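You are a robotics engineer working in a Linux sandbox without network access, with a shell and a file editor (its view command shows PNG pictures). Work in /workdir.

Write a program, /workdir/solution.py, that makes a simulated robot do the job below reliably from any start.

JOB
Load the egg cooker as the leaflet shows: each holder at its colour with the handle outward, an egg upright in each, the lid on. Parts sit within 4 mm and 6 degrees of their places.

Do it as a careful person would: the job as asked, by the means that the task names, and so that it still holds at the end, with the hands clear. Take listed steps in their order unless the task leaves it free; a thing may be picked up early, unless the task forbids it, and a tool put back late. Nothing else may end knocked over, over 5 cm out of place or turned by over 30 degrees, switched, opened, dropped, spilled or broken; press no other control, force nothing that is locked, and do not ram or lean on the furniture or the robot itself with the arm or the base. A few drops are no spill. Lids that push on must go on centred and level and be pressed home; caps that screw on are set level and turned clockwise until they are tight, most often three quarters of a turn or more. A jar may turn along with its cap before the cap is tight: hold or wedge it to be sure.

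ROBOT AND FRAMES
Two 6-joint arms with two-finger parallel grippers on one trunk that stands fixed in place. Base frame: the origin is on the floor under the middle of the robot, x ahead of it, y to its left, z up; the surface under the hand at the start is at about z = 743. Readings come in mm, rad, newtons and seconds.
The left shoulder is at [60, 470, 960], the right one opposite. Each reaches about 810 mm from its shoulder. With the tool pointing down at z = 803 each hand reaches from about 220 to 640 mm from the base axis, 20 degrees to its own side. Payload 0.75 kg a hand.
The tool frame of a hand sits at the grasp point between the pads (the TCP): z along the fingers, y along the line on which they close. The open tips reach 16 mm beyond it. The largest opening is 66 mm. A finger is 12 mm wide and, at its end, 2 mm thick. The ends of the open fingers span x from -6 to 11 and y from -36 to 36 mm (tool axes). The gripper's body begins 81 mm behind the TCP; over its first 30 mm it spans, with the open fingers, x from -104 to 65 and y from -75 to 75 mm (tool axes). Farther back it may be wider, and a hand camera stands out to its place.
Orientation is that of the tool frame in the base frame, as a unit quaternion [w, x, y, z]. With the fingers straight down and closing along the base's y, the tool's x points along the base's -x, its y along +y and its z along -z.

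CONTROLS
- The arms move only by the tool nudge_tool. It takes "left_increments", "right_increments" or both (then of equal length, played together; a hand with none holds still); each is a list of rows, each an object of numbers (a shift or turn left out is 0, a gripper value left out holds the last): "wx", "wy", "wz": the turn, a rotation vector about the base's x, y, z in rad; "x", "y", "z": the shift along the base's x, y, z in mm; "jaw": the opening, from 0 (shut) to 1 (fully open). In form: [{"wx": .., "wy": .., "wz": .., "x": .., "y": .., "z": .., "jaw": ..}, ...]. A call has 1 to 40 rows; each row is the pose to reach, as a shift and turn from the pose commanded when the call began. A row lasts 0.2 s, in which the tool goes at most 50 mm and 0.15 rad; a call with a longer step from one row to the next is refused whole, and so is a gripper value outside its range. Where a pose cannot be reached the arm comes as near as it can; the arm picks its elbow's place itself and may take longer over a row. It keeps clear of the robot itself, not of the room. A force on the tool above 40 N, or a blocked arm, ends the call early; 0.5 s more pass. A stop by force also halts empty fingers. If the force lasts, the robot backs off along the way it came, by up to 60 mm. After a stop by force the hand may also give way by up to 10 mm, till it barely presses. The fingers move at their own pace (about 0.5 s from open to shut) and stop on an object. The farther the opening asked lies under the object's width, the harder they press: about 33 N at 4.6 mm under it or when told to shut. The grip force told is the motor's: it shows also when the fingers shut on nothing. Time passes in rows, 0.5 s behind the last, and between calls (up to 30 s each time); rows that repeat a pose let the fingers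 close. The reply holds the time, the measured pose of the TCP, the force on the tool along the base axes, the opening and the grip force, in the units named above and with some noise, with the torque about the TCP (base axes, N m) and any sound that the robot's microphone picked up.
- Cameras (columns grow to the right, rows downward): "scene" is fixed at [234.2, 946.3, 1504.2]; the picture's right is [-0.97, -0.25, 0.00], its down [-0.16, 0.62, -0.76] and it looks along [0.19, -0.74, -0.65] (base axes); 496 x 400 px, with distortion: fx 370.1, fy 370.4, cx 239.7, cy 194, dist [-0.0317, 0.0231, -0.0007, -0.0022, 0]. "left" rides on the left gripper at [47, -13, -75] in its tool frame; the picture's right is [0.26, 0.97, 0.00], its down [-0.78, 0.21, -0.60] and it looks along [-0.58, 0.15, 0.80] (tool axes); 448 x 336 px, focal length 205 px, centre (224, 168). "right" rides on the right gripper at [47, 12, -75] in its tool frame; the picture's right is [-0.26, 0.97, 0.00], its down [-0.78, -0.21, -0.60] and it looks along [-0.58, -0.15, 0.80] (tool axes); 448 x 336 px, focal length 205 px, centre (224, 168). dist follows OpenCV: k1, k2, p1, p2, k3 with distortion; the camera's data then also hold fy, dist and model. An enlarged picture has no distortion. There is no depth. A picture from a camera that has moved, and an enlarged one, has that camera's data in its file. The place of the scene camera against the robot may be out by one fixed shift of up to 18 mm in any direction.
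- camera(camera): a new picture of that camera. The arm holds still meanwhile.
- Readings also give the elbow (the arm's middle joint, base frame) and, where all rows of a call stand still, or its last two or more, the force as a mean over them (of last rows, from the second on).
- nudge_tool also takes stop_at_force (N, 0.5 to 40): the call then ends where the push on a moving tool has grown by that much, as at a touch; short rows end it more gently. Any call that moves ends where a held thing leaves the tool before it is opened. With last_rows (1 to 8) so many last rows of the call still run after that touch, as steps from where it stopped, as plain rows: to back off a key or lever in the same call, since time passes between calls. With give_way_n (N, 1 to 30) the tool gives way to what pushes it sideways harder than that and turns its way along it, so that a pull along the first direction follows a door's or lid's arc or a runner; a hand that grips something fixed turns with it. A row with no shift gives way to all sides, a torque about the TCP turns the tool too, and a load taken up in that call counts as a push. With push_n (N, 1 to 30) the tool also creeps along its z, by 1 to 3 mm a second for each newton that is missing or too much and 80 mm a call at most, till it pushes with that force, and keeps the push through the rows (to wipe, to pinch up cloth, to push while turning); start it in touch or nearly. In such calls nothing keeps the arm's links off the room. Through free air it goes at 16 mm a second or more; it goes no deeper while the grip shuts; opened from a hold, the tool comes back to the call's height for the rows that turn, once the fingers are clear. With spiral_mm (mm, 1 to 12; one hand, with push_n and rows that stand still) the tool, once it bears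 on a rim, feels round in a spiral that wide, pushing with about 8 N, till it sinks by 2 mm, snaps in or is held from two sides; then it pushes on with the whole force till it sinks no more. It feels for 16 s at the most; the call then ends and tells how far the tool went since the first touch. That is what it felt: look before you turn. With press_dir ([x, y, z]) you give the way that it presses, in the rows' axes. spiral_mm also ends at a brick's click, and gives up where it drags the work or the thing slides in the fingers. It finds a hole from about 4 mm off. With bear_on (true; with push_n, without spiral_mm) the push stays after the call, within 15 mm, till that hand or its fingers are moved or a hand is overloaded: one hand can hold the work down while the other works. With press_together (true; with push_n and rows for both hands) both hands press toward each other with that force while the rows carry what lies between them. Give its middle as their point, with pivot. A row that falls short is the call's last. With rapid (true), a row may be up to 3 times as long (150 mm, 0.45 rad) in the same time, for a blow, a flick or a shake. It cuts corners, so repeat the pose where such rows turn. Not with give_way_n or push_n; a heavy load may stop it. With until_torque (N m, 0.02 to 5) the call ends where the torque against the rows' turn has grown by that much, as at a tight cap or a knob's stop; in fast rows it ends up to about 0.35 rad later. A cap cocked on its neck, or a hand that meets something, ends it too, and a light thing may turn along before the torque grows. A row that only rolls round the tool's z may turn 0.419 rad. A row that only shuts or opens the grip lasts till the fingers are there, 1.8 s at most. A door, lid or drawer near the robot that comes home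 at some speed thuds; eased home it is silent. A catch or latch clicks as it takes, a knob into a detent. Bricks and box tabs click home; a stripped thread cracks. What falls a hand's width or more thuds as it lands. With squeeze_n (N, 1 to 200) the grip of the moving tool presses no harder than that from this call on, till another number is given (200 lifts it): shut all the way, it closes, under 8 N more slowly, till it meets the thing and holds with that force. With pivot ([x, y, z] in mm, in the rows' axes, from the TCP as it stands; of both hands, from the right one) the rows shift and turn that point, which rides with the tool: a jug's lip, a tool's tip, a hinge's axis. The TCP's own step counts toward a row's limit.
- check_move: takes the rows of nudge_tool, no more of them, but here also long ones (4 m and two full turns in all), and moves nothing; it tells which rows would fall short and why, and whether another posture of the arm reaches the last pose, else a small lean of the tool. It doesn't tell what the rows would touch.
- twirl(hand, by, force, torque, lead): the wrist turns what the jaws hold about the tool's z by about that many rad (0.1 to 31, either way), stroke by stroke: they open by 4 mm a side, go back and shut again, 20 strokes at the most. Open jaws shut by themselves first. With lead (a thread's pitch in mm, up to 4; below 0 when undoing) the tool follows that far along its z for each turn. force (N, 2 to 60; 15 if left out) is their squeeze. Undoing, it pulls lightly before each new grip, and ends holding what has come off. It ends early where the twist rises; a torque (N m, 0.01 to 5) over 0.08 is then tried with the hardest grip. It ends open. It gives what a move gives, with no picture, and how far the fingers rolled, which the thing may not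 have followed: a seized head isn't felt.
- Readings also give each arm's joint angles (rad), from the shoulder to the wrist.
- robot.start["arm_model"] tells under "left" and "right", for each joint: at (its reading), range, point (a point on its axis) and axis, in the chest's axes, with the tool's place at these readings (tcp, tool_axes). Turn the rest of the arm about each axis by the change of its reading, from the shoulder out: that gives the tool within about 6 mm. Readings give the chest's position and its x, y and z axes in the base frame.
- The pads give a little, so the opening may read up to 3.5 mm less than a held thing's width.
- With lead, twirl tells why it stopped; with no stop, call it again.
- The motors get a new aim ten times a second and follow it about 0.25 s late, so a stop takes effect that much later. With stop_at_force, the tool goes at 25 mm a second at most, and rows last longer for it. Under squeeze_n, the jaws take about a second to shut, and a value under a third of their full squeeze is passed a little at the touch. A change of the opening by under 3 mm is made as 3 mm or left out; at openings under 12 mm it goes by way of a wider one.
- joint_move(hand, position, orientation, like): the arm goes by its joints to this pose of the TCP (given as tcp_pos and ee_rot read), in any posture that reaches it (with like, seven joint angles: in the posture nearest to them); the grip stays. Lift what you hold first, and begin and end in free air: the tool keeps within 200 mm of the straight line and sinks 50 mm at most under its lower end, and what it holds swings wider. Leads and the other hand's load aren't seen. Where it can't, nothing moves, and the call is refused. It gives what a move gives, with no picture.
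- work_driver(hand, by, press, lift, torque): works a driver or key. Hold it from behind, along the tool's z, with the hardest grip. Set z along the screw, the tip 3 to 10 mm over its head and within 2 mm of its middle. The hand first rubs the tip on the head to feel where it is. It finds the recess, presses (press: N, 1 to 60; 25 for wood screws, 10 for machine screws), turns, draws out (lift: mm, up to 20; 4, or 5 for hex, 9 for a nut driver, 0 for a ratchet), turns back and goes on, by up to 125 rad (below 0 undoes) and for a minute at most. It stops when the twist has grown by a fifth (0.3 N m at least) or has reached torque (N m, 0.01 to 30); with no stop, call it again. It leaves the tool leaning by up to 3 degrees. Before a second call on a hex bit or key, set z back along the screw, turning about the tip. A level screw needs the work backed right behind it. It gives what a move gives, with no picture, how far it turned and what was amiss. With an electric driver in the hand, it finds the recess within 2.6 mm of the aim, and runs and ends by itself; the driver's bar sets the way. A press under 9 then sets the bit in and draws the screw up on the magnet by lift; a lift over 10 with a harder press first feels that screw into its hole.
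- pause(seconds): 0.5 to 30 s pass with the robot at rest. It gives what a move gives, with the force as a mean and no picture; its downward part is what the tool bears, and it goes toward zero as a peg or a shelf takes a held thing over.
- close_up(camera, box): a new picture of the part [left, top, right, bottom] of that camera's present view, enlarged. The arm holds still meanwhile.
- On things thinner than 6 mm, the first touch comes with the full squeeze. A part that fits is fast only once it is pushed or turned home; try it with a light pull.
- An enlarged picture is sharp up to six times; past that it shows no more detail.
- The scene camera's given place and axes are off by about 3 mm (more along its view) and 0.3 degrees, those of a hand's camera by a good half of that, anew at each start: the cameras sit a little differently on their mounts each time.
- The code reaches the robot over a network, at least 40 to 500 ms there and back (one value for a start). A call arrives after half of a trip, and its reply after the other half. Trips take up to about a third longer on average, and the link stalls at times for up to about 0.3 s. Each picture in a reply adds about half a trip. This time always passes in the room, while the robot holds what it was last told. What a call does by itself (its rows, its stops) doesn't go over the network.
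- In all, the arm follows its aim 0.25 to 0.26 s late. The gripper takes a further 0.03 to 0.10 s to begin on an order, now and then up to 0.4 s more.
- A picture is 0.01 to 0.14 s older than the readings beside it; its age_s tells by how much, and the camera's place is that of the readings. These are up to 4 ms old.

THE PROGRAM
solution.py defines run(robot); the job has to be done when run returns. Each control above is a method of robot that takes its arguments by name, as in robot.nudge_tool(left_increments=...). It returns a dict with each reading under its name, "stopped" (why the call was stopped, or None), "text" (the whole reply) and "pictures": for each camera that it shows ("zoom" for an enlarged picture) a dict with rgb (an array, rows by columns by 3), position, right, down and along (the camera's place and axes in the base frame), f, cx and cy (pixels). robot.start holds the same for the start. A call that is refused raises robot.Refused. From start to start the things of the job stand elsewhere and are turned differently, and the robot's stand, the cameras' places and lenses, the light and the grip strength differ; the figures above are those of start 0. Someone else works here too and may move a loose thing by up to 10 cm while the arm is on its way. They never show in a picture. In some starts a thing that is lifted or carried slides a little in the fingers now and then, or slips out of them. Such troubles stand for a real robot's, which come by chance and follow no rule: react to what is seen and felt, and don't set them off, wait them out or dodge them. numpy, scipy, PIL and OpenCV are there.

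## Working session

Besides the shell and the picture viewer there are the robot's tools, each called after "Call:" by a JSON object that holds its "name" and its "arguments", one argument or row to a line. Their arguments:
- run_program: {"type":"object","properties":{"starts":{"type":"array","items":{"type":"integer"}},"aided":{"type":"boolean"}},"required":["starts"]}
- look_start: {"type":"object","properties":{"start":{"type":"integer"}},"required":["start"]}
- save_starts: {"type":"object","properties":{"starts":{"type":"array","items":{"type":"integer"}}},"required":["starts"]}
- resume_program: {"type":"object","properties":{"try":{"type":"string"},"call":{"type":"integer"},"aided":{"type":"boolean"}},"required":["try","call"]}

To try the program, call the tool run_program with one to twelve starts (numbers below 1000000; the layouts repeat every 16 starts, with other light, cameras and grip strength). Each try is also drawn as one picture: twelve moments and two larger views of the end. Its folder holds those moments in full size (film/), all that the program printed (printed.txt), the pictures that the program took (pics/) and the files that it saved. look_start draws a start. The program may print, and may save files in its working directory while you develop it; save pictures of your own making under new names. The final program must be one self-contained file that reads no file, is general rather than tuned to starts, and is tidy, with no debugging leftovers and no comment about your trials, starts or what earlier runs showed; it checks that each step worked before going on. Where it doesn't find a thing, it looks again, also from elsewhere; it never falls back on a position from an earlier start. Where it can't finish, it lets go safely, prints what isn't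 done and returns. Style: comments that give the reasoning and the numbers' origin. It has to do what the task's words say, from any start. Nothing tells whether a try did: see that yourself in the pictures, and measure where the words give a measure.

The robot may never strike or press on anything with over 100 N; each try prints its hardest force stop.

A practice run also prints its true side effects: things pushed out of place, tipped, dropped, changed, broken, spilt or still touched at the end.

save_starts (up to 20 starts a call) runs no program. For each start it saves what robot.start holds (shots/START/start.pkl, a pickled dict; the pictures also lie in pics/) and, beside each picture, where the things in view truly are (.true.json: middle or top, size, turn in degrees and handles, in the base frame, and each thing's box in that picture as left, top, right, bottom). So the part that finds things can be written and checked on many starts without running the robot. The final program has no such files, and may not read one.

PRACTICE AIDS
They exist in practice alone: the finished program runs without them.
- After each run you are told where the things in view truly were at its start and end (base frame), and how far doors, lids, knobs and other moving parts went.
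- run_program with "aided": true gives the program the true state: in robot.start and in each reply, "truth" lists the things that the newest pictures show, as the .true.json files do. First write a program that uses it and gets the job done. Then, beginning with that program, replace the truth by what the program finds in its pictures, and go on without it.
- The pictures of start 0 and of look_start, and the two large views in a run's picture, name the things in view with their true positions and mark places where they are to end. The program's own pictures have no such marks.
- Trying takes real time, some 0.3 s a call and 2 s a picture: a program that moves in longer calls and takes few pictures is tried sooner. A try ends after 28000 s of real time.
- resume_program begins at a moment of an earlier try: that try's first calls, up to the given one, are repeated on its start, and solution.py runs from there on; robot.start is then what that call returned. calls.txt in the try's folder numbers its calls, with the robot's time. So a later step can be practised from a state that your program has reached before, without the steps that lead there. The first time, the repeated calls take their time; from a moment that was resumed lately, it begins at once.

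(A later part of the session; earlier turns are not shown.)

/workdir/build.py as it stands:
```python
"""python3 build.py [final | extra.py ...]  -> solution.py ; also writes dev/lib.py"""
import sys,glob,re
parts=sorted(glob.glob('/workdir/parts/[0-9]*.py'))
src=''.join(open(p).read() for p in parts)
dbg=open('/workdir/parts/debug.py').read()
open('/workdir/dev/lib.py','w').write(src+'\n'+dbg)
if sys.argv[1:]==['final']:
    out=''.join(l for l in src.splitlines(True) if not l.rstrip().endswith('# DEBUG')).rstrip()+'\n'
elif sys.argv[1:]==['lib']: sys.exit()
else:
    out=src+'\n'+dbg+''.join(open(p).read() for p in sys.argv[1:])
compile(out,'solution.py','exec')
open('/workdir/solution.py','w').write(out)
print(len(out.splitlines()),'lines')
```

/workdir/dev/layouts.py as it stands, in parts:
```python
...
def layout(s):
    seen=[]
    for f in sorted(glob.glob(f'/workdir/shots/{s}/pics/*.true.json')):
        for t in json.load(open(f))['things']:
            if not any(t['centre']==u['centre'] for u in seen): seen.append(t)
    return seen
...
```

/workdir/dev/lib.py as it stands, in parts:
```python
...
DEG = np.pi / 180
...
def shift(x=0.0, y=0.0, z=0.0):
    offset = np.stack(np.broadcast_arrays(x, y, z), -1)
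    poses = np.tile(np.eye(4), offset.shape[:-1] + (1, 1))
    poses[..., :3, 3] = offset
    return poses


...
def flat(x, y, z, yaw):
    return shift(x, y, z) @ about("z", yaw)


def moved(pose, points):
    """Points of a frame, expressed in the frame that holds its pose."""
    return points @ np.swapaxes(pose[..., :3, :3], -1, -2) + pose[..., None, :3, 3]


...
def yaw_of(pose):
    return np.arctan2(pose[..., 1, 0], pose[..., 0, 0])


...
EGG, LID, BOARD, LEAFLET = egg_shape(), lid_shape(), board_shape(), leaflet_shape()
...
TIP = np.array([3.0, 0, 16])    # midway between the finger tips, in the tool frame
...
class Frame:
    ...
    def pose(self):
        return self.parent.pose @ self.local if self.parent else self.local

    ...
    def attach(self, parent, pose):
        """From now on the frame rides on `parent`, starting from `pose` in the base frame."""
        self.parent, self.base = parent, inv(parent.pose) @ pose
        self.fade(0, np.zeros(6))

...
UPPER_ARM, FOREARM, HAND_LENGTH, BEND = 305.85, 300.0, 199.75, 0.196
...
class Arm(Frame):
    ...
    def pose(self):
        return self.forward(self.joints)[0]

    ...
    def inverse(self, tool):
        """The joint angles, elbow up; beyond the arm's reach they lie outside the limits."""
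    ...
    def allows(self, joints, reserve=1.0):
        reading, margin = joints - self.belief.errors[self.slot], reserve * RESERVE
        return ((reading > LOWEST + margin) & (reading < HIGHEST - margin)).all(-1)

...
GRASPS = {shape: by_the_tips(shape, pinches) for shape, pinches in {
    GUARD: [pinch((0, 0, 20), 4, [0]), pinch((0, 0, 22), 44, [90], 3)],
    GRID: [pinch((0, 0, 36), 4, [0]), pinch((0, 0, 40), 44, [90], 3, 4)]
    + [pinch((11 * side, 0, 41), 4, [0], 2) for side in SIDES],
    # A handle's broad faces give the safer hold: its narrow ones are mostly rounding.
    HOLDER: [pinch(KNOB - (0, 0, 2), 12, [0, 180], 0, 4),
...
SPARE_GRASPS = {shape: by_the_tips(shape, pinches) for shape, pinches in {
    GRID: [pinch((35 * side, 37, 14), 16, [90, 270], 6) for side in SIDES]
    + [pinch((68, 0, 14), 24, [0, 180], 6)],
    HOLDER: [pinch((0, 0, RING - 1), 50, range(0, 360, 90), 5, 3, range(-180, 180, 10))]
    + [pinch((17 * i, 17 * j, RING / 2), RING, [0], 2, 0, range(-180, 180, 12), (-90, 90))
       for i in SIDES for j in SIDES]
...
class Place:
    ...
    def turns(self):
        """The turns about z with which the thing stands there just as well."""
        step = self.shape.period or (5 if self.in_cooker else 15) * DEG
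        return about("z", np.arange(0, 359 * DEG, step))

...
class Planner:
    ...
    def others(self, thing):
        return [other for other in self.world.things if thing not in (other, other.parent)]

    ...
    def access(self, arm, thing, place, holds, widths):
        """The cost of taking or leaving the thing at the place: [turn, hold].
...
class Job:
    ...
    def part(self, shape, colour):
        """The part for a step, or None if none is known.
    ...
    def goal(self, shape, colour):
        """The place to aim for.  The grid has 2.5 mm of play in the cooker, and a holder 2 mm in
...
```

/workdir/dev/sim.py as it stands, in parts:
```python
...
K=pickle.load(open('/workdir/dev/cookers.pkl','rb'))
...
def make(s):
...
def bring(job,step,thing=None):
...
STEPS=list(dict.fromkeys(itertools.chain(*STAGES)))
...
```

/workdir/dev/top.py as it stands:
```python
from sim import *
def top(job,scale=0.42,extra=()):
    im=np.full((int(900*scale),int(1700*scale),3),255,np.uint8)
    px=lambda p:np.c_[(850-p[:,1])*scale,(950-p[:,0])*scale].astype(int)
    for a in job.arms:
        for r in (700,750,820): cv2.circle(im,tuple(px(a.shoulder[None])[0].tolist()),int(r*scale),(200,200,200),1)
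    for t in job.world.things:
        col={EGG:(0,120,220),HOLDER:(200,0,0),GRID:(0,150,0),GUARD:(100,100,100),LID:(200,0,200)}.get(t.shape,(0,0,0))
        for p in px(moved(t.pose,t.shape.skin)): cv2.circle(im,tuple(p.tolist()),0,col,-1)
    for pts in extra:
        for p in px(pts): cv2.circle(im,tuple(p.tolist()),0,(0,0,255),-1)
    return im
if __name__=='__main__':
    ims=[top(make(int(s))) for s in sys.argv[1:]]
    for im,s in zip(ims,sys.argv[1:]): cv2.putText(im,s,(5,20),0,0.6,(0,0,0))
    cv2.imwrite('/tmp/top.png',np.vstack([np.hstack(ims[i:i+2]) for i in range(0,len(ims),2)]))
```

View /workdir/runs/046_start920015/film.png

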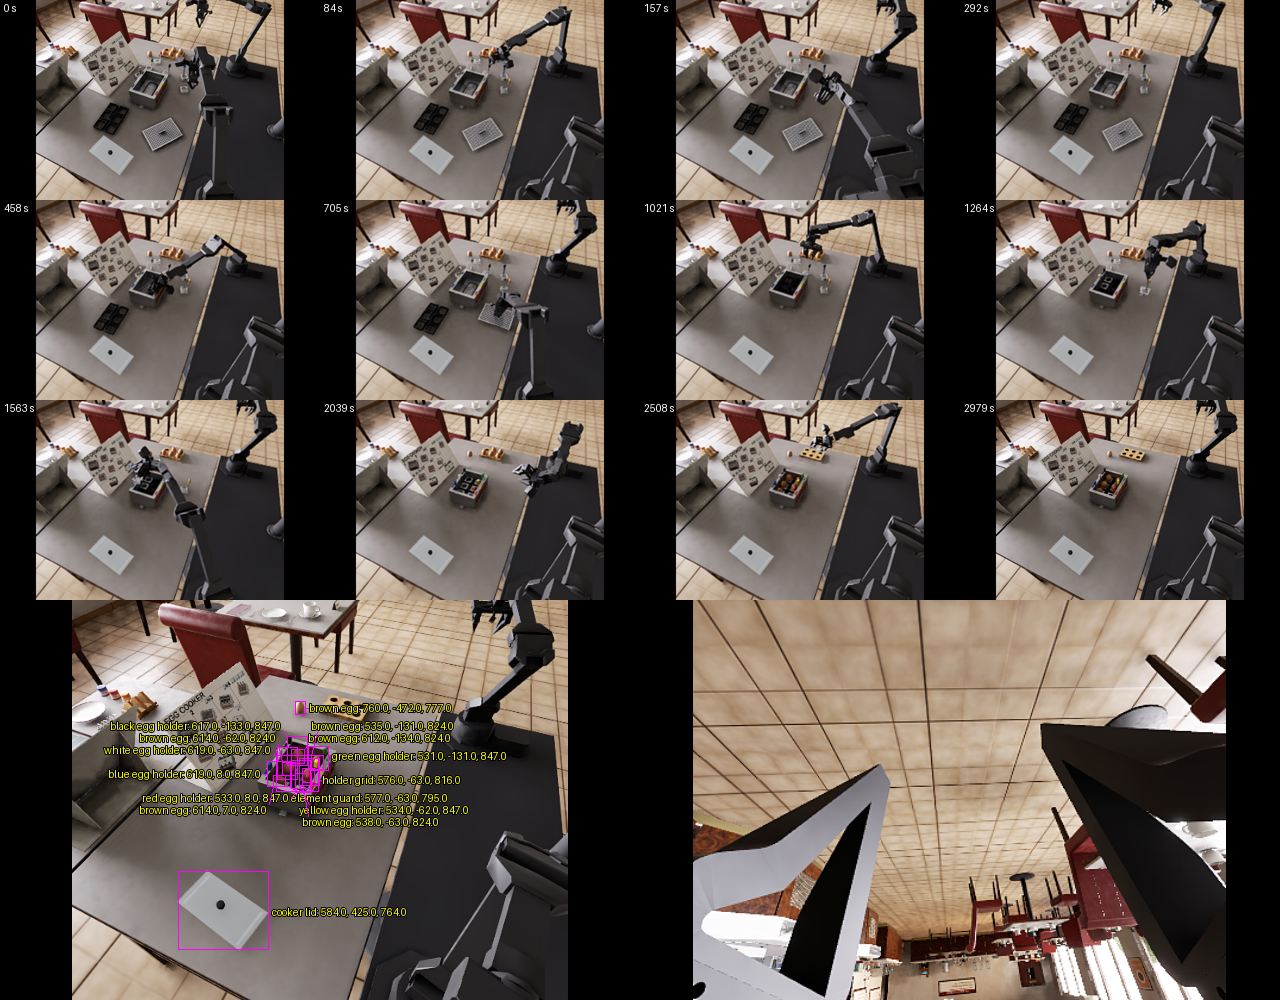

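```bash
cd /workdir && cp solution.py dev/final_046.py; ls runs/046_start920015 | head; cat dev/sim.py; cat dev/mkresume.py; cat dev/t_opt.py; cat parts/debug.py; ls shots | tr '\n' ' '
```

```text
calls.txt
film
film.png
pics
printed.txt
solution.py
from lib import *
import lib,json,sys,time
from layouts import layout
DBG.update(draw=False,screen=True,fit=False); lib.debug_say=lambda *a:None
K=pickle.load(open('/workdir/dev/cookers.pkl','rb'))
class R: pass
last={}
def dp(self, thing, taking, leaving, costs, places, target, arm, grasp): last.update(cost=costs.min(),take=taking.min(),leave=leaving[0].min(),n=len(places),g=grasp.copy())
lib.debug_plan=dp
def make(s):
    r=R();r.start=pickle.load(open(f'/workdir/shots/{s}/start.pkl','rb'));job=Job(r);w=job.world;z=K[s]['z']
    w.table.base=shift(z=z)
    for a in job.arms: a.reading=a.parked.copy()
    c=K[s]['cooker'];c=flat(*c[:2,3],z,yaw_of(c));l=K[s].get('leaflet',c@shift(80,200));l=flat(*l[:2,3],z,yaw_of(l))
    w.things+=[Thing(COOKER,w.table,c),Thing(LEAFLET,w.table,l)]
    for t in layout(s):
        shape=[k for k,n in NAMES.items() if n.split()[-1]==t['name'].split()[-1]][0]
        if shape is LEAFLET: continue
        p=flat(*t['centre'][:2],z,t['yaw']*DEG)
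        if shape is HOLDER: p=p@shift(y=-5)
        if shape is EGG and t['centre'][2]>z+31: p=shift(z=6)@p
        th=Thing(shape,w.table,p);w.things.append(th)
        if shape is HOLDER: th.votes[t['name'].split()[0]]=1
    job.cells=dict(zip(COLOURS,[(x,side) for side in (1,-1) for x in COLUMNS]))
    return job
def bring(job,step,thing=None):
    thing=thing or job.part(*step);goal=job.goal(*step);out=''
    for _ in range(6):
        t=time.time()
        try: arm,g,target=job.planner.first_leg(thing,job.place_of(thing,goal),goal)
        except Trouble: out+='NOWAY';break
        out+=f"{arm.side[0].upper()}{last['take']:.0f}" + (f"[{time.time()-t:.0f}s]" if time.time()-t>15 else '')
        thing.attach(target.parent,target.pose)
        if target is goal: out+=f">{last['leave']:.0f}"+(f"w{g['width']:.0f}" if thing.shape is HOLDER else f"(r{np.arcsin(g['pose'][2,1])/DEG:.0f},z{moved(g['pose'],TIP)[0,2]-24.5:.0f})" if thing.shape is EGG and last['leave']>3 else '');break
    thing.attach(goal.parent,goal.pose)
    return out
STEPS=list(dict.fromkeys(itertools.chain(*STAGES)))
if __name__=='__main__':
    for s in map(int,sys.argv[1:]):
        job=make(s);print(s,*[bring(job,st) for st in STEPS],flush=True)
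"""mkresume.py run_folder n [body.py] -> solution.py that resumes from jobNN.pkl"""
import os,sys,re,subprocess,zlib,base64
d,n=sys.argv[1],int(sys.argv[2])
t=float(re.findall(rf'saved {n} t = ([\d.]+)',open(d+('/log.txt' if os.path.exists(d+'/log.txt') else '/printed.txt')).read())[-1])
lines=open(d+'/calls.txt').read().split('\n')
for l in lines:
    m=re.findall(r'([\d.]+) s',l)
    if m and abs(float(m[0])-t)<2.5: print(l[:110])
blob=base64.b64encode(zlib.compress(open(f'{d}/job{n:02d}.pkl','rb').read())).decode()
body=open(sys.argv[3]).read() if len(sys.argv)>3 else 'def body(job):\n    job.load()\n'
open('/tmp/res.py','w').write(f'''
import zlib,base64
{body}
def run(robot):
    job=debug_load(zlib.decompress(base64.b64decode("{blob}")),robot)
    try: body(job)
    except (Trouble,RuntimeError) as e: print("Not done:",e)
    job.finish()
''')
subprocess.run(['python3','/workdir/build.py','/workdir/dev/t_opt.py','/tmp/res.py'])

DBG.update(settle=False, eggs=False, cap=6000)
import pickle, time, os
np.set_printoptions(precision=1, suppress=True, linewidth=170)
DBG = dict(n=0, draw=True, cand=False, send=False, fit=True, dir='.')
def overlay(view, items, scale=2):
    im = np.clip(255 * (np.clip(view.image, 0, 255) / 255) ** 0.7, 0, 255).astype(np.uint8)[:, :, ::-1].copy()
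    im[view.free == 0] = im[view.free == 0] // 2 + np.uint8([50, 0, 0])
    im = cv2.resize(im, None, fx=scale, fy=scale, interpolation=cv2.INTER_CUBIC)
    for shape, pose, blockers in items:
        edges = view.visible(shape, pose, blockers)
        if len(edges) < 2: continue
        t, n, f = view.nearest_edges(pose, edges, 3)
        px = view.pixels(moved(pose, edges[:, :3]))
        ok = f & (np.abs(((t - px) * n).sum(1)) < 1.2)
        for p, k in zip(px, ok):
            cv2.circle(im, tuple(int(a) for a in np.round(((p + .5) * scale - .5) * 16)), 18 if scale > 1 else 12, (0, 255, 0) if k else (0, 0, 255), -1, cv2.LINE_AA, 4)
    return im
def debug_fit(view, thing, pose, blockers, quality, hits, step, surprise):
    import sys
    f = sys._getframe(3)
    main = f.f_code.co_name != 'take_in'
    if not main and not DBG.get('all'): return
    DBG['n'] += 1
    if DBG['fit']:
        log(f"   fit#{DBG['n']} {view.camera.name} {thing}: q={quality:.2f} hits={hits} step={step[:3]} {step[3:] / DEG} s={surprise:.0f}")
    if thing.shape is EGG and DBG.get('eggs') and view.image.shape[1] < 600:
        pickle.dump(dict(image=cv2.imencode('.png', np.uint8(view.image.round()))[1], free=cv2.imencode('.png', view.free)[1], focal=view.focal, centre=view.centre, cam=view.camera.pose, name=view.camera.name, pose=pose,
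                         prior=thing.pose, held=type(thing.parent.parent).__name__ == 'Arm', blockers=[(NAMES[s], p) for s, p in blockers]), open(f"egg{DBG['n']:03d}.pkl", 'wb'))
    if DBG['draw']:
        im = overlay(view, [(thing.shape, pose, blockers)], 2 if view.image.shape[1] < 600 else 1)
        if view.image.shape[1] >= 600:
            c = view.pixels(moved(pose, thing.shape.corners)); lo = np.maximum(c.min(0) - 40, 0).astype(int); hi = (c.max(0) + 40).astype(int)
            im = im[lo[1]:max(hi[1], lo[1] + 5), lo[0]:max(hi[0], lo[0] + 5)]
        if im.size: cv2.imwrite(f"{DBG['dir']}/fit{DBG['n']:03d}.jpg", im, [cv2.IMWRITE_JPEG_QUALITY, 85])
def debug_plan(self, thing, taking, leaving, costs, places, target, arm, grasp):
    P = grasp['pose']
    debug_say("plan", thing, "take", taking.min(1), "leave", leaving[0].min(1), "->", self.arms[arm].side, round(costs.min(), 1), places[target].pose[:2, 3] if target else "goal",
              "lean/roll", np.arcsin(P[2, :2]) / DEG, "w", grasp['width'], "tips", moved(P, TIP)[0], len(places))
def debug_cand(view, shape, pose, quality, hits, needed):
    if DBG['cand']:
        w = view.camera.pose @ pose
        print(f"      cand {NAMES[shape]} {w[:3, 3]} yaw {yaw_of(w) / DEG:.0f} tilt {tilt_of(w) / DEG:.0f} q={quality:.2f} hits={hits}/{needed:.0f}")
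def debug_settle(arm, tool, miss):
    if DBG.get('settle'): print(f"      settle {miss.max():.1f} dq={1000 * (arm.inverse(tool) - arm.joints)}")
def debug_truth(arm, thing):
    if 'truth' not in arm.robot.start: return ''
    c = moved(thing.pose, thing.shape.corners).mean(0)
    t = arm.robot.camera(camera=arm.side).get('truth') or []
    t = [x for x in t if NAMES[thing.shape].split()[-1] == x['name'].split()[-1] and norm(np.array(x['centre']) - c) < 35]
    return f"est {c} tilt {tilt_of(thing.pose) / DEG:.1f} truth " + str([(x['centre'], x['tilt'], x['yaw']) for x in t])
def debug_end(job):
    robot = job.lookout.scene.robot
    if 'truth' not in robot.start: return
    truth = robot.camera(camera='scene')['truth']
    rows = []
    for shape, colour in dict.fromkeys(itertools.chain(*STAGES)):
        if not job.loaded(shape, colour): continue
        cell = job.cells.get(colour)
        local = {GUARD: (0, 0, 47), GRID: (0, 0, 68), LID: (0, 0, 120)}.get(shape) or (cell[0], cell[1] * (44 if shape is HOLDER else 39), 99 if shape is HOLDER else 76)
        want = moved(job.cooker.pose, np.array([local], float))[0]
        c = [x for x in truth if x['name'].split()[-1] == NAMES[shape].split()[-1] and norm(np.array(x['centre']) - want) < 30]
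        if c: rows.append((shape, np.array(c[0]['centre']) - want, c[0]['tilt']))
    if not rows: return
    off = np.median([r[1] for r in rows], 0)
    print('END offset', off, *[f"{NAMES[s].split()[-1]}:" + ','.join(f"{norm(e - off):.1f}/{t}" for k, e, t in rows if k is s) for s in (GUARD, GRID, HOLDER, EGG, LID)])
def debug_save(job):
    keep = [(o, o.robot) for o in [job.lookout.scene] + job.arms + [a.camera for a in job.arms]]
    reps = [a.reply for a in job.arms]
    names = {id(v): k for k, v in globals().items() if isinstance(v, Shape) or (isinstance(v, type) and v.__module__ == Job.__module__)}
    def enc(o, memo):
        if isinstance(o, Shape): return ('shape', names[id(o)])
        if id(type(o)) in names:
            if id(o) not in memo:
                memo[id(o)] = None
                memo[id(o)] = (names[id(type(o))], {k: enc(v, memo) for k, v in o.__dict__.items() if k not in ('robot', 'reply')})
            return ('ref', id(o))
        if isinstance(o, (list, tuple)): return (type(o).__name__, [enc(x, memo) for x in o])
        if isinstance(o, Counter): return ('val', o)
        if isinstance(o, dict): return ('dict', [(enc(k, memo), enc(v, memo)) for k, v in o.items()])
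        return ('val', o)
    memo = {}
    DBG['saved'] = DBG.get('saved', -1) + 1
    pickle.dump((enc(job, memo), memo), open(f"job{DBG['saved']:02d}.pkl", 'wb'))
    log('saved', DBG['saved'], 't =', max(r['time'] for r in reps))
def debug_skip(job, stage):
    later = STAGES[STAGES.index(stage) + 1:]
    return any(job.loaded(*s) for l in later for s in l if s not in stage)
def debug_load(path, robot=None):
    root, memo = pickle.load(open(path, 'rb')) if isinstance(path, str) else pickle.loads(path)
    objs = {k: object.__new__(globals()[v[0]]) for k, v in memo.items()}
    def dec(e):
        k, v = e
        return (globals()[v] if k == 'shape' else objs[v] if k == 'ref' else [dec(x) for x in v] if k == 'list' else tuple(dec(x) for x in v) if k == 'tuple'
                else {dec(a): dec(b) for a, b in v} if k == 'dict' else v)
    for k, (n, d) in memo.items():
        objs[k].__dict__.update({a: dec(b) for a, b in d.items()}); objs[k].robot = robot
    job = dec(root)
    if robot:
        for a in job.arms: a.read(robot.start)
    return job
def log(*a):
    if DBG.get('screen'): print(*a)
    else:
        with open('log.txt', 'a') as f: print(*a, file=f)
def debug_say(*a):
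    log(f"[{DBG.get('t', 0):.0f}]", *a)
def debug_send(arm, commands, opening, options):
    r = arm.reply; DBG['t'] = r['time']
    if r['time'] > DBG.get('cap', 1e9):
        DBG['cap'] = 1e9; raise RuntimeError('time cap of the practice run')
    odd = [l for l in r['text'].split('\n') if 'reach' in l or 'stopped' in l or 'sound' in l or 'heard' in l]
    if DBG['send'] or odd:
        log(f"      send {arm.side} t={r['time']} rows={len(commands)} tcp={arm.tool.pose[:3, 3]} F={r[arm.side + '_wrist_force']} w={arm.opening} g={r[arm.side + '_finger_force']}", odd or '')


0 1 10 1007 103 11 12 13 14 15 16 17 18 19 2 20 21 22 23 24 25 26 27 28 29 3 30 31 34 37 38 39 4 5 50000 500007 50002 50003 50005 50007 50008 50011 50012 50013 50014 50016 50023 50032 50039 50048 50055 50064 50080 50096 50112 55 6 60001 60002 60003 60004 60005 60006 60008 60009 60010 60011 60012 60013 60014 60015 60018 60019 60021 60034 60050 60066 7 70001 70002 70003 70004 70005 70006 70008 70009 70010 70011 70012 70013 70014 70015 70018 70020 70025 70027 70031 70034 71 8 87 9 
```

Call:
{"name": "save_starts", "arguments": {
  "starts": [920009,920010,920011,920012,920013,920014,920015,920016,920017,920018,920019,920020]
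}}

```text
shots/920009: start.pkl, pics/000_scene.true.json, pics/000_right.true.json, pics/000_left.true.json
shots/920010: start.pkl, pics/000_scene.true.json, pics/000_right.true.json, pics/000_left.true.json
shots/920011: start.pkl, pics/000_scene.true.json, pics/000_right.true.json, pics/000_left.true.json
shots/920012: start.pkl, pics/000_scene.true.json, pics/000_right.true.json, pics/000_left.true.json
shots/920013: start.pkl, pics/000_scene.true.json, pics/000_right.true.json, pics/000_left.true.json
shots/920014: start.pkl, pics/000_scene.true.json, pics/000_right.true.json, pics/000_left.true.json
shots/920015: start.pkl, pics/000_scene.true.json, pics/000_right.true.json, pics/000_left.true.json
shots/920016: start.pkl, pics/000_scene.true.json, pics/000_right.true.json, pics/000_left.true.json
shots/920017: start.pkl, pics/000_scene.true.json, pics/000_right.true.json, pics/000_left.true.json
shots/920018: start.pkl, pics/000_scene.true.json, pics/000_right.true.json, pics/000_left.true.json
shots/920019: start.pkl, pics/000_scene.true.json, pics/000_right.true.json, pics/000_left.true.json
shots/920020: start.pkl, pics/000_scene.true.json, pics/000_right.true.json, pics/000_left.true.json
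```

```bash
cd /workdir && python3 build.py lib && cd dev && cat layouts.py | head -30; cat > f15.py <<'EOF'
from sim import *
import sim
print({k:(np.round(K[k]['cooker'][:2,3]),round(yaw_of(K[k]['cooker'])/DEG),round(K[k]['z']), np.round((inv(K[k]['cooker'])@K[k]['leaflet'])[:2,3]) if 'leaflet' in K[k] else None) for k in K if k%16==15})
def add(s,x,y,z,yaw):
    ref=[k for k in K if k%16==s%16 and 'leaflet' in K[k] and k<900000][0]
    c=flat(x,y,z,yaw*DEG);K[s]=dict(z=z,cooker=c,leaflet=c@inv(K[ref]['cooker'])@K[ref]['leaflet'])
for a in [(920009,480.3,214,731,-77.3),(920010,551.3,103,731,-103),(920011,499,30.5,737,-92),(920012,559,146.3,731,-94),(920013,546,89.5,739,-95),(920014,529.4,48,742,-91),(920015,576,-62.5,748,-90.6),(920016,485,91,730,-86.4),(920017,521,183,744,-77),(920018,553,145,741,-91.5),(920019,502,164,734,-82),(920020,518.5,105.5,747,-79)]: add(*a)
pickle.dump(K,open('/workdir/dev/cookers.pkl','wb'))
job=make(920015)
print([bring(job,st) for st in STEPS])
EOF
OMP_NUM_THREADS=1 python3 f15.py
```

```text
import json,glob
def layout(s):
    seen=[]
    for f in sorted(glob.glob(f'/workdir/shots/{s}/pics/*.true.json')):
        for t in json.load(open(f))['things']:
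            if not any(t['centre']==u['centre'] for u in seen): seen.append(t)
    return seen
if __name__=='__main__':
  for s in range(16):
    L=layout(s)
    print(s, '; '.join(f"{t['name'].replace(' egg holder','').split()[-1][:6]} {t['centre'][0]:.0f},{t['centre'][1]:.0f}/{t['yaw']:.0f}" for t in sorted(L,key=lambda t:t['name']) if t['name']!='brown egg'), '| eggs',[(round(t['centre'][0]),round(t['centre'][1])) for t in L if t['name']=='brown egg'])
{15: (array([530.,  86.]), -90, 744, array([ 64., 243.])), 60015: (array([530.,  86.]), -90, 744, array([ 64., 243.])), 70031: (array([580.,  35.]), -90, 744, array([ 64., 243.])), 31: (array([530.,  86.]), -90, 744, array([ 64., 243.])), 1007: (array([530.,  86.]), -90, 744, array([ 64., 243.])), 70015: (array([530.,  86.]), -90, 744, array([ 64., 243.]))}
['L0R0>2', 'L2R0>1', 'R0R0>5w18', 'R2R0>6w18', 'R0L0[55s]>12w18', 'R1>0w18', 'R0>0w12', 'R0>1w18', 'R0>12(r6,z8)', 'R0>5(r12,z6)', 'R0>13(r0,z9)', 'R0>14(r-6,z8)', 'R1>5(r0,z6)', 'R1>23(r6,z11)', 'L0R0>0']
```

```bash
cd /workdir/dev && cat > f15b.py <<'EOF'
from sim import *
job=make(920015);w=job.world;pl=job.planner
for st in STEPS[:13]:
    t=job.part(*st);g=job.goal(*st);t.attach(g.parent,g.pose)
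st=STEPS[13];egg=job.part(*st);goal=job.goal(*st);print(egg.pose[:3,3],goal.pose[:3,3])
G=np.concatenate([GRASPS[EGG],SPARE_GRASPS[EGG]]);print(len(G))
for arm in job.arms:
    tools=goal.pose@goal.turns()[:,None]@G['pose']
    J=arm.inverse(tools);turn,hold=np.nonzero(arm.allows(J,0.2))
    room=np.concatenate([arm.room(J[turn[k:k+400],hold[k:k+400]],G['width'][hold[k:k+400]]+6,pl.others(egg)) for k in range(0,len(turn),400)])
    c=pl.access(arm,egg,goal,G['pose'],G['width'])
    print(arm.side,len(turn),'feasible',np.isfinite(c).sum())
    for k in np.argsort(-room)[:12]:
        g=G[hold[k]];T=tools[turn[k],hold[k]]
        print(f"  room {room[k]:.1f} cost {c[turn[k],hold[k]]:.0f} gc {g['cost']:.0f} lean/roll {np.arcsin(g['pose'][2,:2])/DEG} z {moved(g['pose'],TIP)[0,2]-24.5:.0f} closing az {np.arctan2(T[1,1],T[0,1])/DEG:.0f} bend {J[turn[k],hold[k],2]-BEND:.2f} axis {T[:3,2]*100}")
EOF
OMP_NUM_THREADS=1 python3 f15b.py
```

```text
[ 760. -472.  748.] [537.7   7.9 795.5]
1753
left 26403 feasible 0
  room -0.9 cost inf gc 11 lean/roll [-30.   0.] z 11 closing az 94 bend 0.24 axis [ 49.9   3.8 -86.6]
  room -2.0 cost inf gc 8 lean/roll [-30.   0.] z 9 closing az 94 bend 0.24 axis [ 49.9   3.8 -86.6]
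  room -2.4 cost inf gc 12 lean/roll [24.  3.] z 11 closing az -86 bend 0.22 axis [ 40.9  -1.6 -91.2]
  room -2.7 cost inf gc 12 lean/roll [-30.  -3.] z 11 closing az 94 bend 0.41 axis [ 50.2  -0.7 -86.5]
  room -2.7 cost inf gc 12 lean/roll [-30.  -3.] z 11 closing az 99 bend 0.27 axis [ 50.1   3.7 -86.5]
  room -2.8 cost inf gc 13 lean/roll [-35.9   3. ] z 10 closing az 94 bend 0.33 axis [ 58.3   8.7 -80.8]
  room -2.9 cost inf gc 9 lean/roll [-35.9   3. ] z 9 closing az 89 bend 0.49 axis [ 58.8   3.6 -80.8]
  room -2.9 cost inf gc 12 lean/roll [-30.   3.] z 11 closing az 89 bend 0.24 axis [ 50.    4.  -86.5]
  room -3.0 cost inf gc 12 lean/roll [-30.   3.] z 11 closing az -6 bend 0.33 axis [ -0.4 -50.2 -86.5]
  room -3.1 cost inf gc 13 lean/roll [-35.9   3. ] z 10 closing az 89 bend 0.49 axis [ 58.8   3.6 -80.8]
  room -3.1 cost inf gc 11 lean/roll [-36.   0.] z 10 closing az 89 bend 0.58 axis [ 58.8  -0.6 -80.9]
  room -3.1 cost inf gc 13 lean/roll [-35.9  -3. ] z 10 closing az -1 bend 0.40 axis [ -4.8 -58.7 -80.8]
right 22917 feasible 1
  room -0.1 cost inf gc 14 lean/roll [-23.9   6. ] z 11 closing az 94 bend 0.26 axis [ 39.8  12.6 -90.9]
  room -0.7 cost 16 gc 14 lean/roll [-29.8   6. ] z 11 closing az 94 bend 0.51 axis [ 49.2  12.9 -86.1]
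  room -0.8 cost inf gc 12 lean/roll [-23.7   9. ] z 10 closing az 84 bend 0.24 axis [ 41.9  10.3 -90.2]
  room -0.9 cost inf gc 14 lean/roll [23.9 -6. ] z 11 closing az -86 bend 0.34 axis [ 39.8  12.6 -90.9]
  room -0.9 cost inf gc 11 lean/roll [-30.   0.] z 11 closing az 94 bend 0.26 axis [ 49.9   3.8 -86.6]
  room -1.0 cost inf gc 9 lean/roll [-30.   3.] z 9 closing az 94 bend 0.41 axis [ 49.5   8.4 -86.5]
  room -1.3 cost inf gc 12 lean/roll [-30.   3.] z 11 closing az 94 bend 0.41 axis [ 49.5   8.4 -86.5]
  room -1.4 cost inf gc 11 lean/roll [-29.8   6. ] z 9 closing az 94 bend 0.51 axis [ 49.2  12.9 -86.1]
  room -1.5 cost inf gc 9 lean/roll [-30.   3.] z 9 closing az 99 bend 0.49 axis [ 48.6  12.6 -86.5]
  room -1.5 cost inf gc 14 lean/roll [-29.8   6. ] z 11 closing az 89 bend 0.43 axis [ 50.1   8.5 -86.1]
  room -1.5 cost inf gc 7 lean/roll [-30.   3.] z 8 closing az 94 bend 0.40 axis [ 49.5   8.4 -86.5]
  room -1.5 cost inf gc 10 lean/roll [-23.9   6. ] z 10 closing az 94 bend 0.25 axis [ 39.8  12.6 -90.9]
```

```bash
cd /workdir/dev && ls | tr '\n' ' '; cat > stands.py <<'EOF'
from sim import *
import os,collections
rows=collections.defaultdict(list)
for s in sorted(map(int,os.listdir('/workdir/shots'))):
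    A={t['name']:t for t in layout(s%16) if t['name']!='brown egg'};B={t['name']:t for t in layout(s)}
    n=[k for k in A if k in B]
    a=np.array([A[k]['centre'][:2] for k in n]);b=np.array([B[k]['centre'][:2] for k in n])
    za,zb=(a-a.mean(0))@[1,1j],(b-b.mean(0))@[1,1j];ang=np.angle((zb*za.conj()).sum())
    T=flat(*b.mean(0),0,ang)@shift(*-a.mean(0))
    c=T@K[s%16]['cooker']
    if s not in K:
        K[s]=dict(z=K[s%16]['z'],cooker=c)
        if 'leaflet' in K[s%16]: K[s]['leaflet']=T@K[s%16]['leaflet']
    rows[s%16].append((int(round(c[0,3]/5)*5),int(round(c[1,3]/5)*5),round(yaw_of(c)/DEG),s))
pickle.dump(K,open('/workdir/dev/cookers.pkl','wb'))
for l in sorted(rows):
    d=collections.defaultdict(list)
    for r in rows[l]: d[r[:3]].append(r[3])
    print(l,'; '.join(f"{k} x{len(v)} [{v[0]}]" for k,v in d.items()))
EOF
OMP_NUM_THREADS=1 python3 stands.py
```

```text
base0.py base1.py brief.sh cal.pkl col1.py col2.py cookers.pkl cookers2.pkl corner.py corner2.py corner3.py corner4.py creep.py creep2.py drift.py ed.py eggfric.py eggg.py eggs.py f1.py f15.py f15b.py f2.py final_046.py gath.py gridm1.py gridm2.py gridm3.py gridm4.py gridpics.pkl hand.py l7.py layouts.py lib.py lib_old.py m1.py m2.py m3.py m4.py m5.py m6.py m7.py mkresume.py mv1.py noway.py off1.py off10.py off11.py off12.py off13.py off14.py off15.py off16.py off17.py off18.py off19.py off2.py off3.py off4.py off5.py off6.py off7.py off8.py off9.py outcomes.py play1.py rake0.py rake1.py rake2.py rake3.py reach.py reach2.py replay.py shell1.py sim.py slides.py stands.py t_mosaic.py t_opt.py top.py topple.py u.py vis0.py why.py 0 (485, 90, -87) x9 [0]; (585, 145, -87) x2 [50048]
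1 (490, 130, -77) x2 [1]; (525, 190, -77) x3 [60001]
2 (555, 140, -92) x9 [2]; (550, 40, -92) x3 [34]; (605, 90, -92) x1 [50002]
3 (520, 65, -82) x2 [3]; (505, 165, -82) x5 [50003]
4 (520, 105, -79) x6 [4]
5 (515, 145, -92) x6 [5]; (515, 95, -92) x1 [37]
6 (515, 130, -84) x5 [6]
7 (605, 150, -94) x4 [7]; (555, 200, -94) x7 [23]; (610, 250, -94) x1 [500007]
8 (510, 205, -91) x2 [8]; (510, 200, -91) x3 [24]
9 (475, 215, -77) x5 [9]; (495, 120, -77) x1 [60009]
10 (555, 100, -103) x5 [10]
11 (560, 120, -93) x3 [11]; (505, 25, -93) x4 [27]
12 (560, 160, -94) x6 [12]
13 (545, 95, -94) x6 [13]
14 (535, 50, -91) x6 [14]
15 (530, 85, -90) x5 [15]; (580, 35, -91) x1 [70031]; (580, -65, -90) x1 [920015]
```

Call:
{"name": "save_starts", "arguments": {
  "starts": [300000,300001,300002,300003,300004,300005,300006,300007,300008,300009,300010,300011,300012,300013,300014,300015,300016,300017,300018,300019]
}}

```text
shots/300000: start.pkl, pics/000_scene.true.json, pics/000_right.true.json, pics/000_left.true.json
shots/300001: start.pkl, pics/000_scene.true.json, pics/000_right.true.json, pics/000_left.true.json
shots/300002: start.pkl, pics/000_scene.true.json, pics/000_right.true.json, pics/000_left.true.json
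shots/300003: start.pkl, pics/000_scene.true.json, pics/000_right.true.json, pics/000_left.true.json
shots/300004: start.pkl, pics/000_scene.true.json, pics/000_right.true.json, pics/000_left.true.json
shots/300005: start.pkl, pics/000_scene.true.json, pics/000_right.true.json, pics/000_left.true.json
shots/300006: start.pkl, pics/000_scene.true.json, pics/000_right.true.json, pics/000_left.true.json
shots/300007: start.pkl, pics/000_scene.true.json, pics/000_right.true.json, pics/000_left.true.json
shots/300008: start.pkl, pics/000_scene.true.json, pics/000_right.true.json, pics/000_left.true.json
shots/300009: start.pkl, pics/000_scene.true.json, pics/000_right.true.json, pics/000_left.true.json
shots/300010: start.pkl, pics/000_scene.true.json, pics/000_right.true.json, pics/000_left.true.json
shots/300011: start.pkl, pics/000_scene.true.json, pics/000_right.true.json, pics/000_left.true.json
shots/300012: start.pkl, pics/000_scene.true.json, pics/000_right.true.json, pics/000_left.true.json
shots/300013: start.pkl, pics/000_scene.true.json, pics/000_right.true.json, pics/000_left.true.json
shots/300014: start.pkl, pics/000_scene.true.json, pics/000_right.true.json, pics/000_left.true.json
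shots/300015: start.pkl, pics/000_scene.true.json, pics/000_right.true.json, pics/000_left.true.json
shots/300016: start.pkl, pics/000_scene.true.json, pics/000_right.true.json, pics/000_left.true.json
shots/300017: start.pkl, pics/000_scene.true.json, pics/000_right.true.json, pics/000_left.true.json
shots/300018: start.pkl, pics/000_scene.true.json, pics/000_right.true.json, pics/000_left.true.json
shots/300019: start.pkl, pics/000_scene.true.json, pics/000_right.true.json, pics/000_left.true.json
```

Call:
{"name": "save_starts", "arguments": {
  "starts": [300020,300021,300022,300023,300024,300025,300026,300027,300028,300029,300030,300031,300032,300033,300034,300035,300036,300037,300038,300039]
}}

```text
shots/300020: start.pkl, pics/000_scene.true.json, pics/000_right.true.json, pics/000_left.true.json
shots/300021: start.pkl, pics/000_scene.true.json, pics/000_right.true.json, pics/000_left.true.json
shots/300022: start.pkl, pics/000_scene.true.json, pics/000_right.true.json, pics/000_left.true.json
shots/300023: start.pkl, pics/000_scene.true.json, pics/000_right.true.json, pics/000_left.true.json
shots/300024: start.pkl, pics/000_scene.true.json, pics/000_right.true.json, pics/000_left.true.json
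shots/300025: start.pkl, pics/000_scene.true.json, pics/000_right.true.json, pics/000_left.true.json
shots/300026: start.pkl, pics/000_scene.true.json, pics/000_right.true.json, pics/000_left.true.json
shots/300027: start.pkl, pics/000_scene.true.json, pics/000_right.true.json, pics/000_left.true.json
shots/300028: start.pkl, pics/000_scene.true.json, pics/000_right.true.json, pics/000_left.true.json
shots/300029: start.pkl, pics/000_scene.true.json, pics/000_right.true.json, pics/000_left.true.json
shots/300030: start.pkl, pics/000_scene.true.json, pics/000_right.true.json, pics/000_left.true.json
shots/300031: start.pkl, pics/000_scene.true.json, pics/000_right.true.json, pics/000_left.true.json
shots/300032: start.pkl, pics/000_scene.true.json, pics/000_right.true.json, pics/000_left.true.json
shots/300033: start.pkl, pics/000_scene.true.json, pics/000_right.true.json, pics/000_left.true.json
shots/300034: start.pkl, pics/000_scene.true.json, pics/000_right.true.json, pics/000_left.true.json
shots/300035: start.pkl, pics/000_scene.true.json, pics/000_right.true.json, pics/000_left.true.json
shots/300036: start.pkl, pics/000_scene.true.json, pics/000_right.true.json, pics/000_left.true.json
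shots/300037: start.pkl, pics/000_scene.true.json, pics/000_right.true.json, pics/000_left.true.json
shots/300038: start.pkl, pics/000_scene.true.json, pics/000_right.true.json, pics/000_left.true.json
shots/300039: start.pkl, pics/000_scene.true.json, pics/000_right.true.json, pics/000_left.true.json
```

Call:
{"name": "save_starts", "arguments": {
  "starts": [300040,300041,300042,300043,300044,300045,300046,300047,300048,300049,300050,300051,300052,300053,300054,300055,300056,300057,300058,300059]
}}

```text
shots/300040: start.pkl, pics/000_scene.true.json, pics/000_right.true.json, pics/000_left.true.json
shots/300041: start.pkl, pics/000_scene.true.json, pics/000_right.true.json, pics/000_left.true.json
shots/300042: start.pkl, pics/000_scene.true.json, pics/000_right.true.json, pics/000_left.true.json
shots/300043: start.pkl, pics/000_scene.true.json, pics/000_right.true.json, pics/000_left.true.json
shots/300044: start.pkl, pics/000_scene.true.json, pics/000_right.true.json, pics/000_left.true.json
shots/300045: start.pkl, pics/000_scene.true.json, pics/000_right.true.json, pics/000_left.true.json
shots/300046: start.pkl, pics/000_scene.true.json, pics/000_right.true.json, pics/000_left.true.json
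shots/300047: start.pkl, pics/000_scene.true.json, pics/000_right.true.json, pics/000_left.true.json
shots/300048: start.pkl, pics/000_scene.true.json, pics/000_right.true.json, pics/000_left.true.json
shots/300049: start.pkl, pics/000_scene.true.json, pics/000_right.true.json, pics/000_left.true.json
shots/300050: start.pkl, pics/000_scene.true.json, pics/000_right.true.json, pics/000_left.true.json
shots/300051: start.pkl, pics/000_scene.true.json, pics/000_right.true.json, pics/000_left.true.json
shots/300052: start.pkl, pics/000_scene.true.json, pics/000_right.true.json, pics/000_left.true.json
shots/300053: start.pkl, pics/000_scene.true.json, pics/000_right.true.json, pics/000_left.true.json
shots/300054: start.pkl, pics/000_scene.true.json, pics/000_right.true.json, pics/000_left.true.json
shots/300055: start.pkl, pics/000_scene.true.json, pics/000_right.true.json, pics/000_left.true.json
shots/300056: start.pkl, pics/000_scene.true.json, pics/000_right.true.json, pics/000_left.true.json
shots/300057: start.pkl, pics/000_scene.true.json, pics/000_right.true.json, pics/000_left.true.json
shots/300058: start.pkl, pics/000_scene.true.json, pics/000_right.true.json, pics/000_left.true.json
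shots/300059: start.pkl, pics/000_scene.true.json, pics/000_right.true.json, pics/000_left.true.json
```

Call:
{"name": "save_starts", "arguments": {
  "starts": [300060,300061,300062,300063,300064,300065,300066,300067,300068,300069,300070,300071,300072,300073,300074,300075,300076,300077,300078,300079]
}}

```text
shots/300060: start.pkl, pics/000_scene.true.json, pics/000_right.true.json, pics/000_left.true.json
shots/300061: start.pkl, pics/000_scene.true.json, pics/000_right.true.json, pics/000_left.true.json
shots/300062: start.pkl, pics/000_scene.true.json, pics/000_right.true.json, pics/000_left.true.json
shots/300063: start.pkl, pics/000_scene.true.json, pics/000_right.true.json, pics/000_left.true.json
shots/300064: start.pkl, pics/000_scene.true.json, pics/000_right.true.json, pics/000_left.true.json
shots/300065: start.pkl, pics/000_scene.true.json, pics/000_right.true.json, pics/000_left.true.json
shots/300066: start.pkl, pics/000_scene.true.json, pics/000_right.true.json, pics/000_left.true.json
shots/300067: start.pkl, pics/000_scene.true.json, pics/000_right.true.json, pics/000_left.true.json
shots/300068: start.pkl, pics/000_scene.true.json, pics/000_right.true.json, pics/000_left.true.json
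shots/300069: start.pkl, pics/000_scene.true.json, pics/000_right.true.json, pics/000_left.true.json
shots/300070: start.pkl, pics/000_scene.true.json, pics/000_right.true.json, pics/000_left.true.json
shots/300071: start.pkl, pics/000_scene.true.json, pics/000_right.true.json, pics/000_left.true.json
shots/300072: start.pkl, pics/000_scene.true.json, pics/000_right.true.json, pics/000_left.true.json
shots/300073: start.pkl, pics/000_scene.true.json, pics/000_right.true.json, pics/000_left.true.json
shots/300074: start.pkl, pics/000_scene.true.json, pics/000_right.true.json, pics/000_left.true.json
shots/300075: start.pkl, pics/000_scene.true.json, pics/000_right.true.json, pics/000_left.true.json
shots/300076: start.pkl, pics/000_scene.true.json, pics/000_right.true.json, pics/000_left.true.json
shots/300077: start.pkl, pics/000_scene.true.json, pics/000_right.true.json, pics/000_left.true.json
shots/300078: start.pkl, pics/000_scene.true.json, pics/000_right.true.json, pics/000_left.true.json
shots/300079: start.pkl, pics/000_scene.true.json, pics/000_right.true.json, pics/000_left.true.json
```

Call:
{"name": "save_starts", "arguments": {
  "starts": [300081,300082,300083,300085,300087,300089,300091,300095,300097,300098,300099,300101,300103,300105,300107,300111,300127,300143,300159,300175]
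}}

```text
shots/300081: start.pkl, pics/000_scene.true.json, pics/000_right.true.json, pics/000_left.true.json
shots/300082: start.pkl, pics/000_scene.true.json, pics/000_right.true.json, pics/000_left.true.json
shots/300083: start.pkl, pics/000_scene.true.json, pics/000_right.true.json, pics/000_left.true.json
shots/300085: start.pkl, pics/000_scene.true.json, pics/000_right.true.json, pics/000_left.true.json
shots/300087: start.pkl, pics/000_scene.true.json, pics/000_right.true.json, pics/000_left.true.json
shots/300089: start.pkl, pics/000_scene.true.json, pics/000_right.true.json, pics/000_left.true.json
shots/300091: start.pkl, pics/000_scene.true.json, pics/000_right.true.json, pics/000_left.true.json
shots/300095: start.pkl, pics/000_scene.true.json, pics/000_right.true.json, pics/000_left.true.json
shots/300097: start.pkl, pics/000_scene.true.json, pics/000_right.true.json, pics/000_left.true.json
shots/300098: start.pkl, pics/000_scene.true.json, pics/000_right.true.json, pics/000_left.true.json
shots/300099: start.pkl, pics/000_scene.true.json, pics/000_right.true.json, pics/000_left.true.json
shots/300101: start.pkl, pics/000_scene.true.json, pics/000_right.true.json, pics/000_left.true.json
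shots/300103: start.pkl, pics/000_scene.true.json, pics/000_right.true.json, pics/000_left.true.json
shots/300105: start.pkl, pics/000_scene.true.json, pics/000_right.true.json, pics/000_left.true.json
shots/300107: start.pkl, pics/000_scene.true.json, pics/000_right.true.json, pics/000_left.true.json
shots/300111: start.pkl, pics/000_scene.true.json, pics/000_right.true.json, pics/000_left.true.json
shots/300127: start.pkl, pics/000_scene.true.json, pics/000_right.true.json, pics/000_left.true.json
shots/300143: start.pkl, pics/000_scene.true.json, pics/000_right.true.json, pics/000_left.true.json
shots/300159: start.pkl, pics/000_scene.true.json, pics/000_right.true.json, pics/000_left.true.json
shots/300175: start.pkl, pics/000_scene.true.json, pics/000_right.true.json, pics/000_left.true.json
```

```bash
cd /workdir/dev && OMP_NUM_THREADS=1 python3 stands.py; df -h /workdir | tail -1; cat gath.py; tail -30 ../runs/046_start920015/calls.txt | cut -c1-120 | head -8
```

```text
0 (485, 90, -87) x14 [0]; (585, 145, -87) x2 [50048]
1 (490, 130, -77) x7 [1]; (525, 190, -77) x5 [60001]
2 (555, 140, -92) x14 [2]; (550, 40, -92) x4 [34]; (605, 90, -92) x2 [50002]
3 (520, 65, -82) x3 [3]; (505, 165, -82) x8 [50003]; (565, 120, -82) x3 [300035]
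4 (520, 105, -79) x11 [4]
5 (515, 145, -92) x13 [5]; (515, 95, -92) x1 [37]
6 (515, 130, -84) x10 [6]
7 (605, 150, -94) x6 [7]; (555, 200, -94) x12 [23]; (610, 250, -94) x1 [500007]
8 (510, 205, -91) x4 [8]; (510, 200, -91) x6 [24]
9 (475, 215, -77) x10 [9]; (495, 120, -77) x3 [60009]
10 (555, 100, -103) x10 [10]
11 (560, 120, -93) x3 [11]; (505, 25, -93) x11 [27]
12 (560, 160, -94) x11 [12]
13 (545, 95, -94) x11 [13]
14 (535, 50, -91) x11 [14]
15 (530, 85, -90) x11 [15]; (580, 35, -91) x4 [70031]; (580, -65, -91) x1 [300047]; (585, 435, -91) x1 [300127]; (580, -65, -90) x1 [920015]
/dev/vda        252G   13G   70G  15% /
from top import *
ims=[]
for s in map(int,sys.argv[2:]):
    job=make(s);P=job.planner;w=job.world;extra=[]
    for st in STEPS[:int(sys.argv[1])]:
        th=job.part(*st);g=job.goal(*st);th.attach(g.parent,g.pose)
    far={t:P.overreach(t.middle)-70*(t.shape is EGG) for t in w.things}
    for t in sorted(far,key=far.get):
        if far[t]>0 and P.needs_raking(t):
            t0=time.time()
            try: rake,arm,g,places=P.raking(t)
            except Trouble as e: print(s,t,round(far[t]),e);continue
            print(s,t,round(far[t]),'by',rake,arm.side,g['width'],len(places),f'{time.time()-t0:.0f}s',flush=True)
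            if places:
                for p in (places[0],places[-1]): extra+=[moved(p.pose,HOLDER.skin),moved(p.pose@g['pose'],hand_skin(12.))]
                t.attach(w.table,places[-1].pose@inv(places[0].local));print('    now',round(P.overreach(t.middle)),P.needs_raking(t))
            st=next(P.stops(rake));rake.attach(w.table,st.pose)
    cv2.imwrite(f'/tmp/top{s}.png',top(job,extra=extra))
1689 2917.1 s close_up
1690 2917.4 s close_up
1691 2917.7 s close_up
1692 2918.0 s close_up
1693 2918.3 s close_up
1694 2918.7 s close_up
1695 2919.0 s close_up
1696 2919.3 s close_up
```

```bash
cd /workdir/dev && export OMP_NUM_THREADS=1; (python3 sim.py 300035 300127 > /tmp/a.txt &  python3 sim.py 70031 300047 50048 > /tmp/b.txt; wait); cat /tmp/a.txt /tmp/b.txt; python3 -c "
from layouts import layout
for s in (300035,300127,50048):
    print(s,[(t['name'].split()[0 if 'holder' in t['name'] else -1][:5],*map(round,t['centre'][:2])) for t in layout(s)])"; cat top.py
```

```text
300035 L0>0 L0>0 R0L0>10w18 R1L0>3w12 R0L0>2w12 R1>0w18 L0>0w12 R1L0>0w12 R0L0>5(r-12,z3) R0L0>2 R0L0>4(r12,z3) R0L0>14(r-3,z10) R1L0>2 R1L0>9(r6,z6) L0>0
300127 L0>0 L2L0>0 L0>1w18 L2L0>1w18 L0>1w18 L1>0w12 L0>0w12 L1>0w12 R0L0>4(r3,z6) R0L0>1 R0L0>4(r-3,z6) R1L0>4(r-15,z3) R1L0>1 NOWAY L1>0
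300035 [('guard', 354, 292), ('holde', 594, 407), ('red', 679, -235), ('egg', 625, -331), ('yello', 414, -35), ('egg', 455, -380), ('green', 663, -127), ('egg', 690, -318), ('blue', 395, -126), ('egg', 703, -383), ('white', 669, -37), ('egg', 754, -305), ('black', 521, -94), ('egg', 768, -370), ('lid', 635, 619)]
300127 [('guard', 378, 703), ('holde', 713, 725), ('red', 662, 84), ('egg', 521, -32), ('yello', 358, 317), ('egg', 520, -98), ('green', 690, 200), ('egg', 587, -34), ('blue', 401, 183), ('egg', 586, -100), ('white', 728, 308), ('egg', 653, -36), ('black', 542, 203), ('egg', 764, 27), ('lid', 590, 925)]
50048 [('guard', 368, 327), ('holde', 661, 406), ('red', 738, -118), ('egg', 600, -350), ('yello', 435, 96), ('egg', 630, -409), ('green', 649, -157), ('egg', 659, -320), ('blue', 561, -206), ('egg', 689, -378), ('white', 687, 3), ('egg', 872, -215), ('black', 461, -148), ('egg', 797, -198), ('lid', 764, 647)]
from sim import *
def top(job,scale=0.42,extra=()):
    im=np.full((int(900*scale),int(1700*scale),3),255,np.uint8)
    px=lambda p:np.c_[(850-p[:,1])*scale,(950-p[:,0])*scale].astype(int)
    for a in job.arms:
        for r in (700,750,820): cv2.circle(im,tuple(px(a.shoulder[None])[0].tolist()),int(r*scale),(200,200,200),1)
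    for t in job.world.things:
        col={EGG:(0,120,220),HOLDER:(200,0,0),GRID:(0,150,0),GUARD:(100,100,100),LID:(200,0,200)}.get(t.shape,(0,0,0))
        for p in px(moved(t.pose,t.shape.skin)): cv2.circle(im,tuple(p.tolist()),0,col,-1)
    for pts in extra:
        for p in px(pts): cv2.circle(im,tuple(p.tolist()),0,(0,0,255),-1)
    return im
if __name__=='__main__':
    ims=[top(make(int(s))) for s in sys.argv[1:]]
    for im,s in zip(ims,sys.argv[1:]): cv2.putText(im,s,(5,20),0,0.6,(0,0,0))
    cv2.imwrite('/tmp/top.png',np.vstack([np.hstack(ims[i:i+2]) for i in range(0,len(ims),2)]))Traceback (most recent call last):
  File "/workdir/dev/sim.py", line 40, in <module>
    job=make(s);print(s,*[bring(job,st) for st in STEPS],flush=True)
                          ~~~~~^^^^^^^^
  File "/workdir/dev/sim.py", line 30, in bring
    try: arm,g,target=job.planner.first_leg(thing,job.place_of(thing,goal),goal)
                                                  ~~~~~~~~~~~~^^^^^^^^^^^^
  File "/workdir/dev/lib.py", line 2169, in place_of
    if thing.parent is goal.parent:
       ^^^^^^^^^^^^
AttributeError: 'NoneType' object has no attribute 'parent'
```

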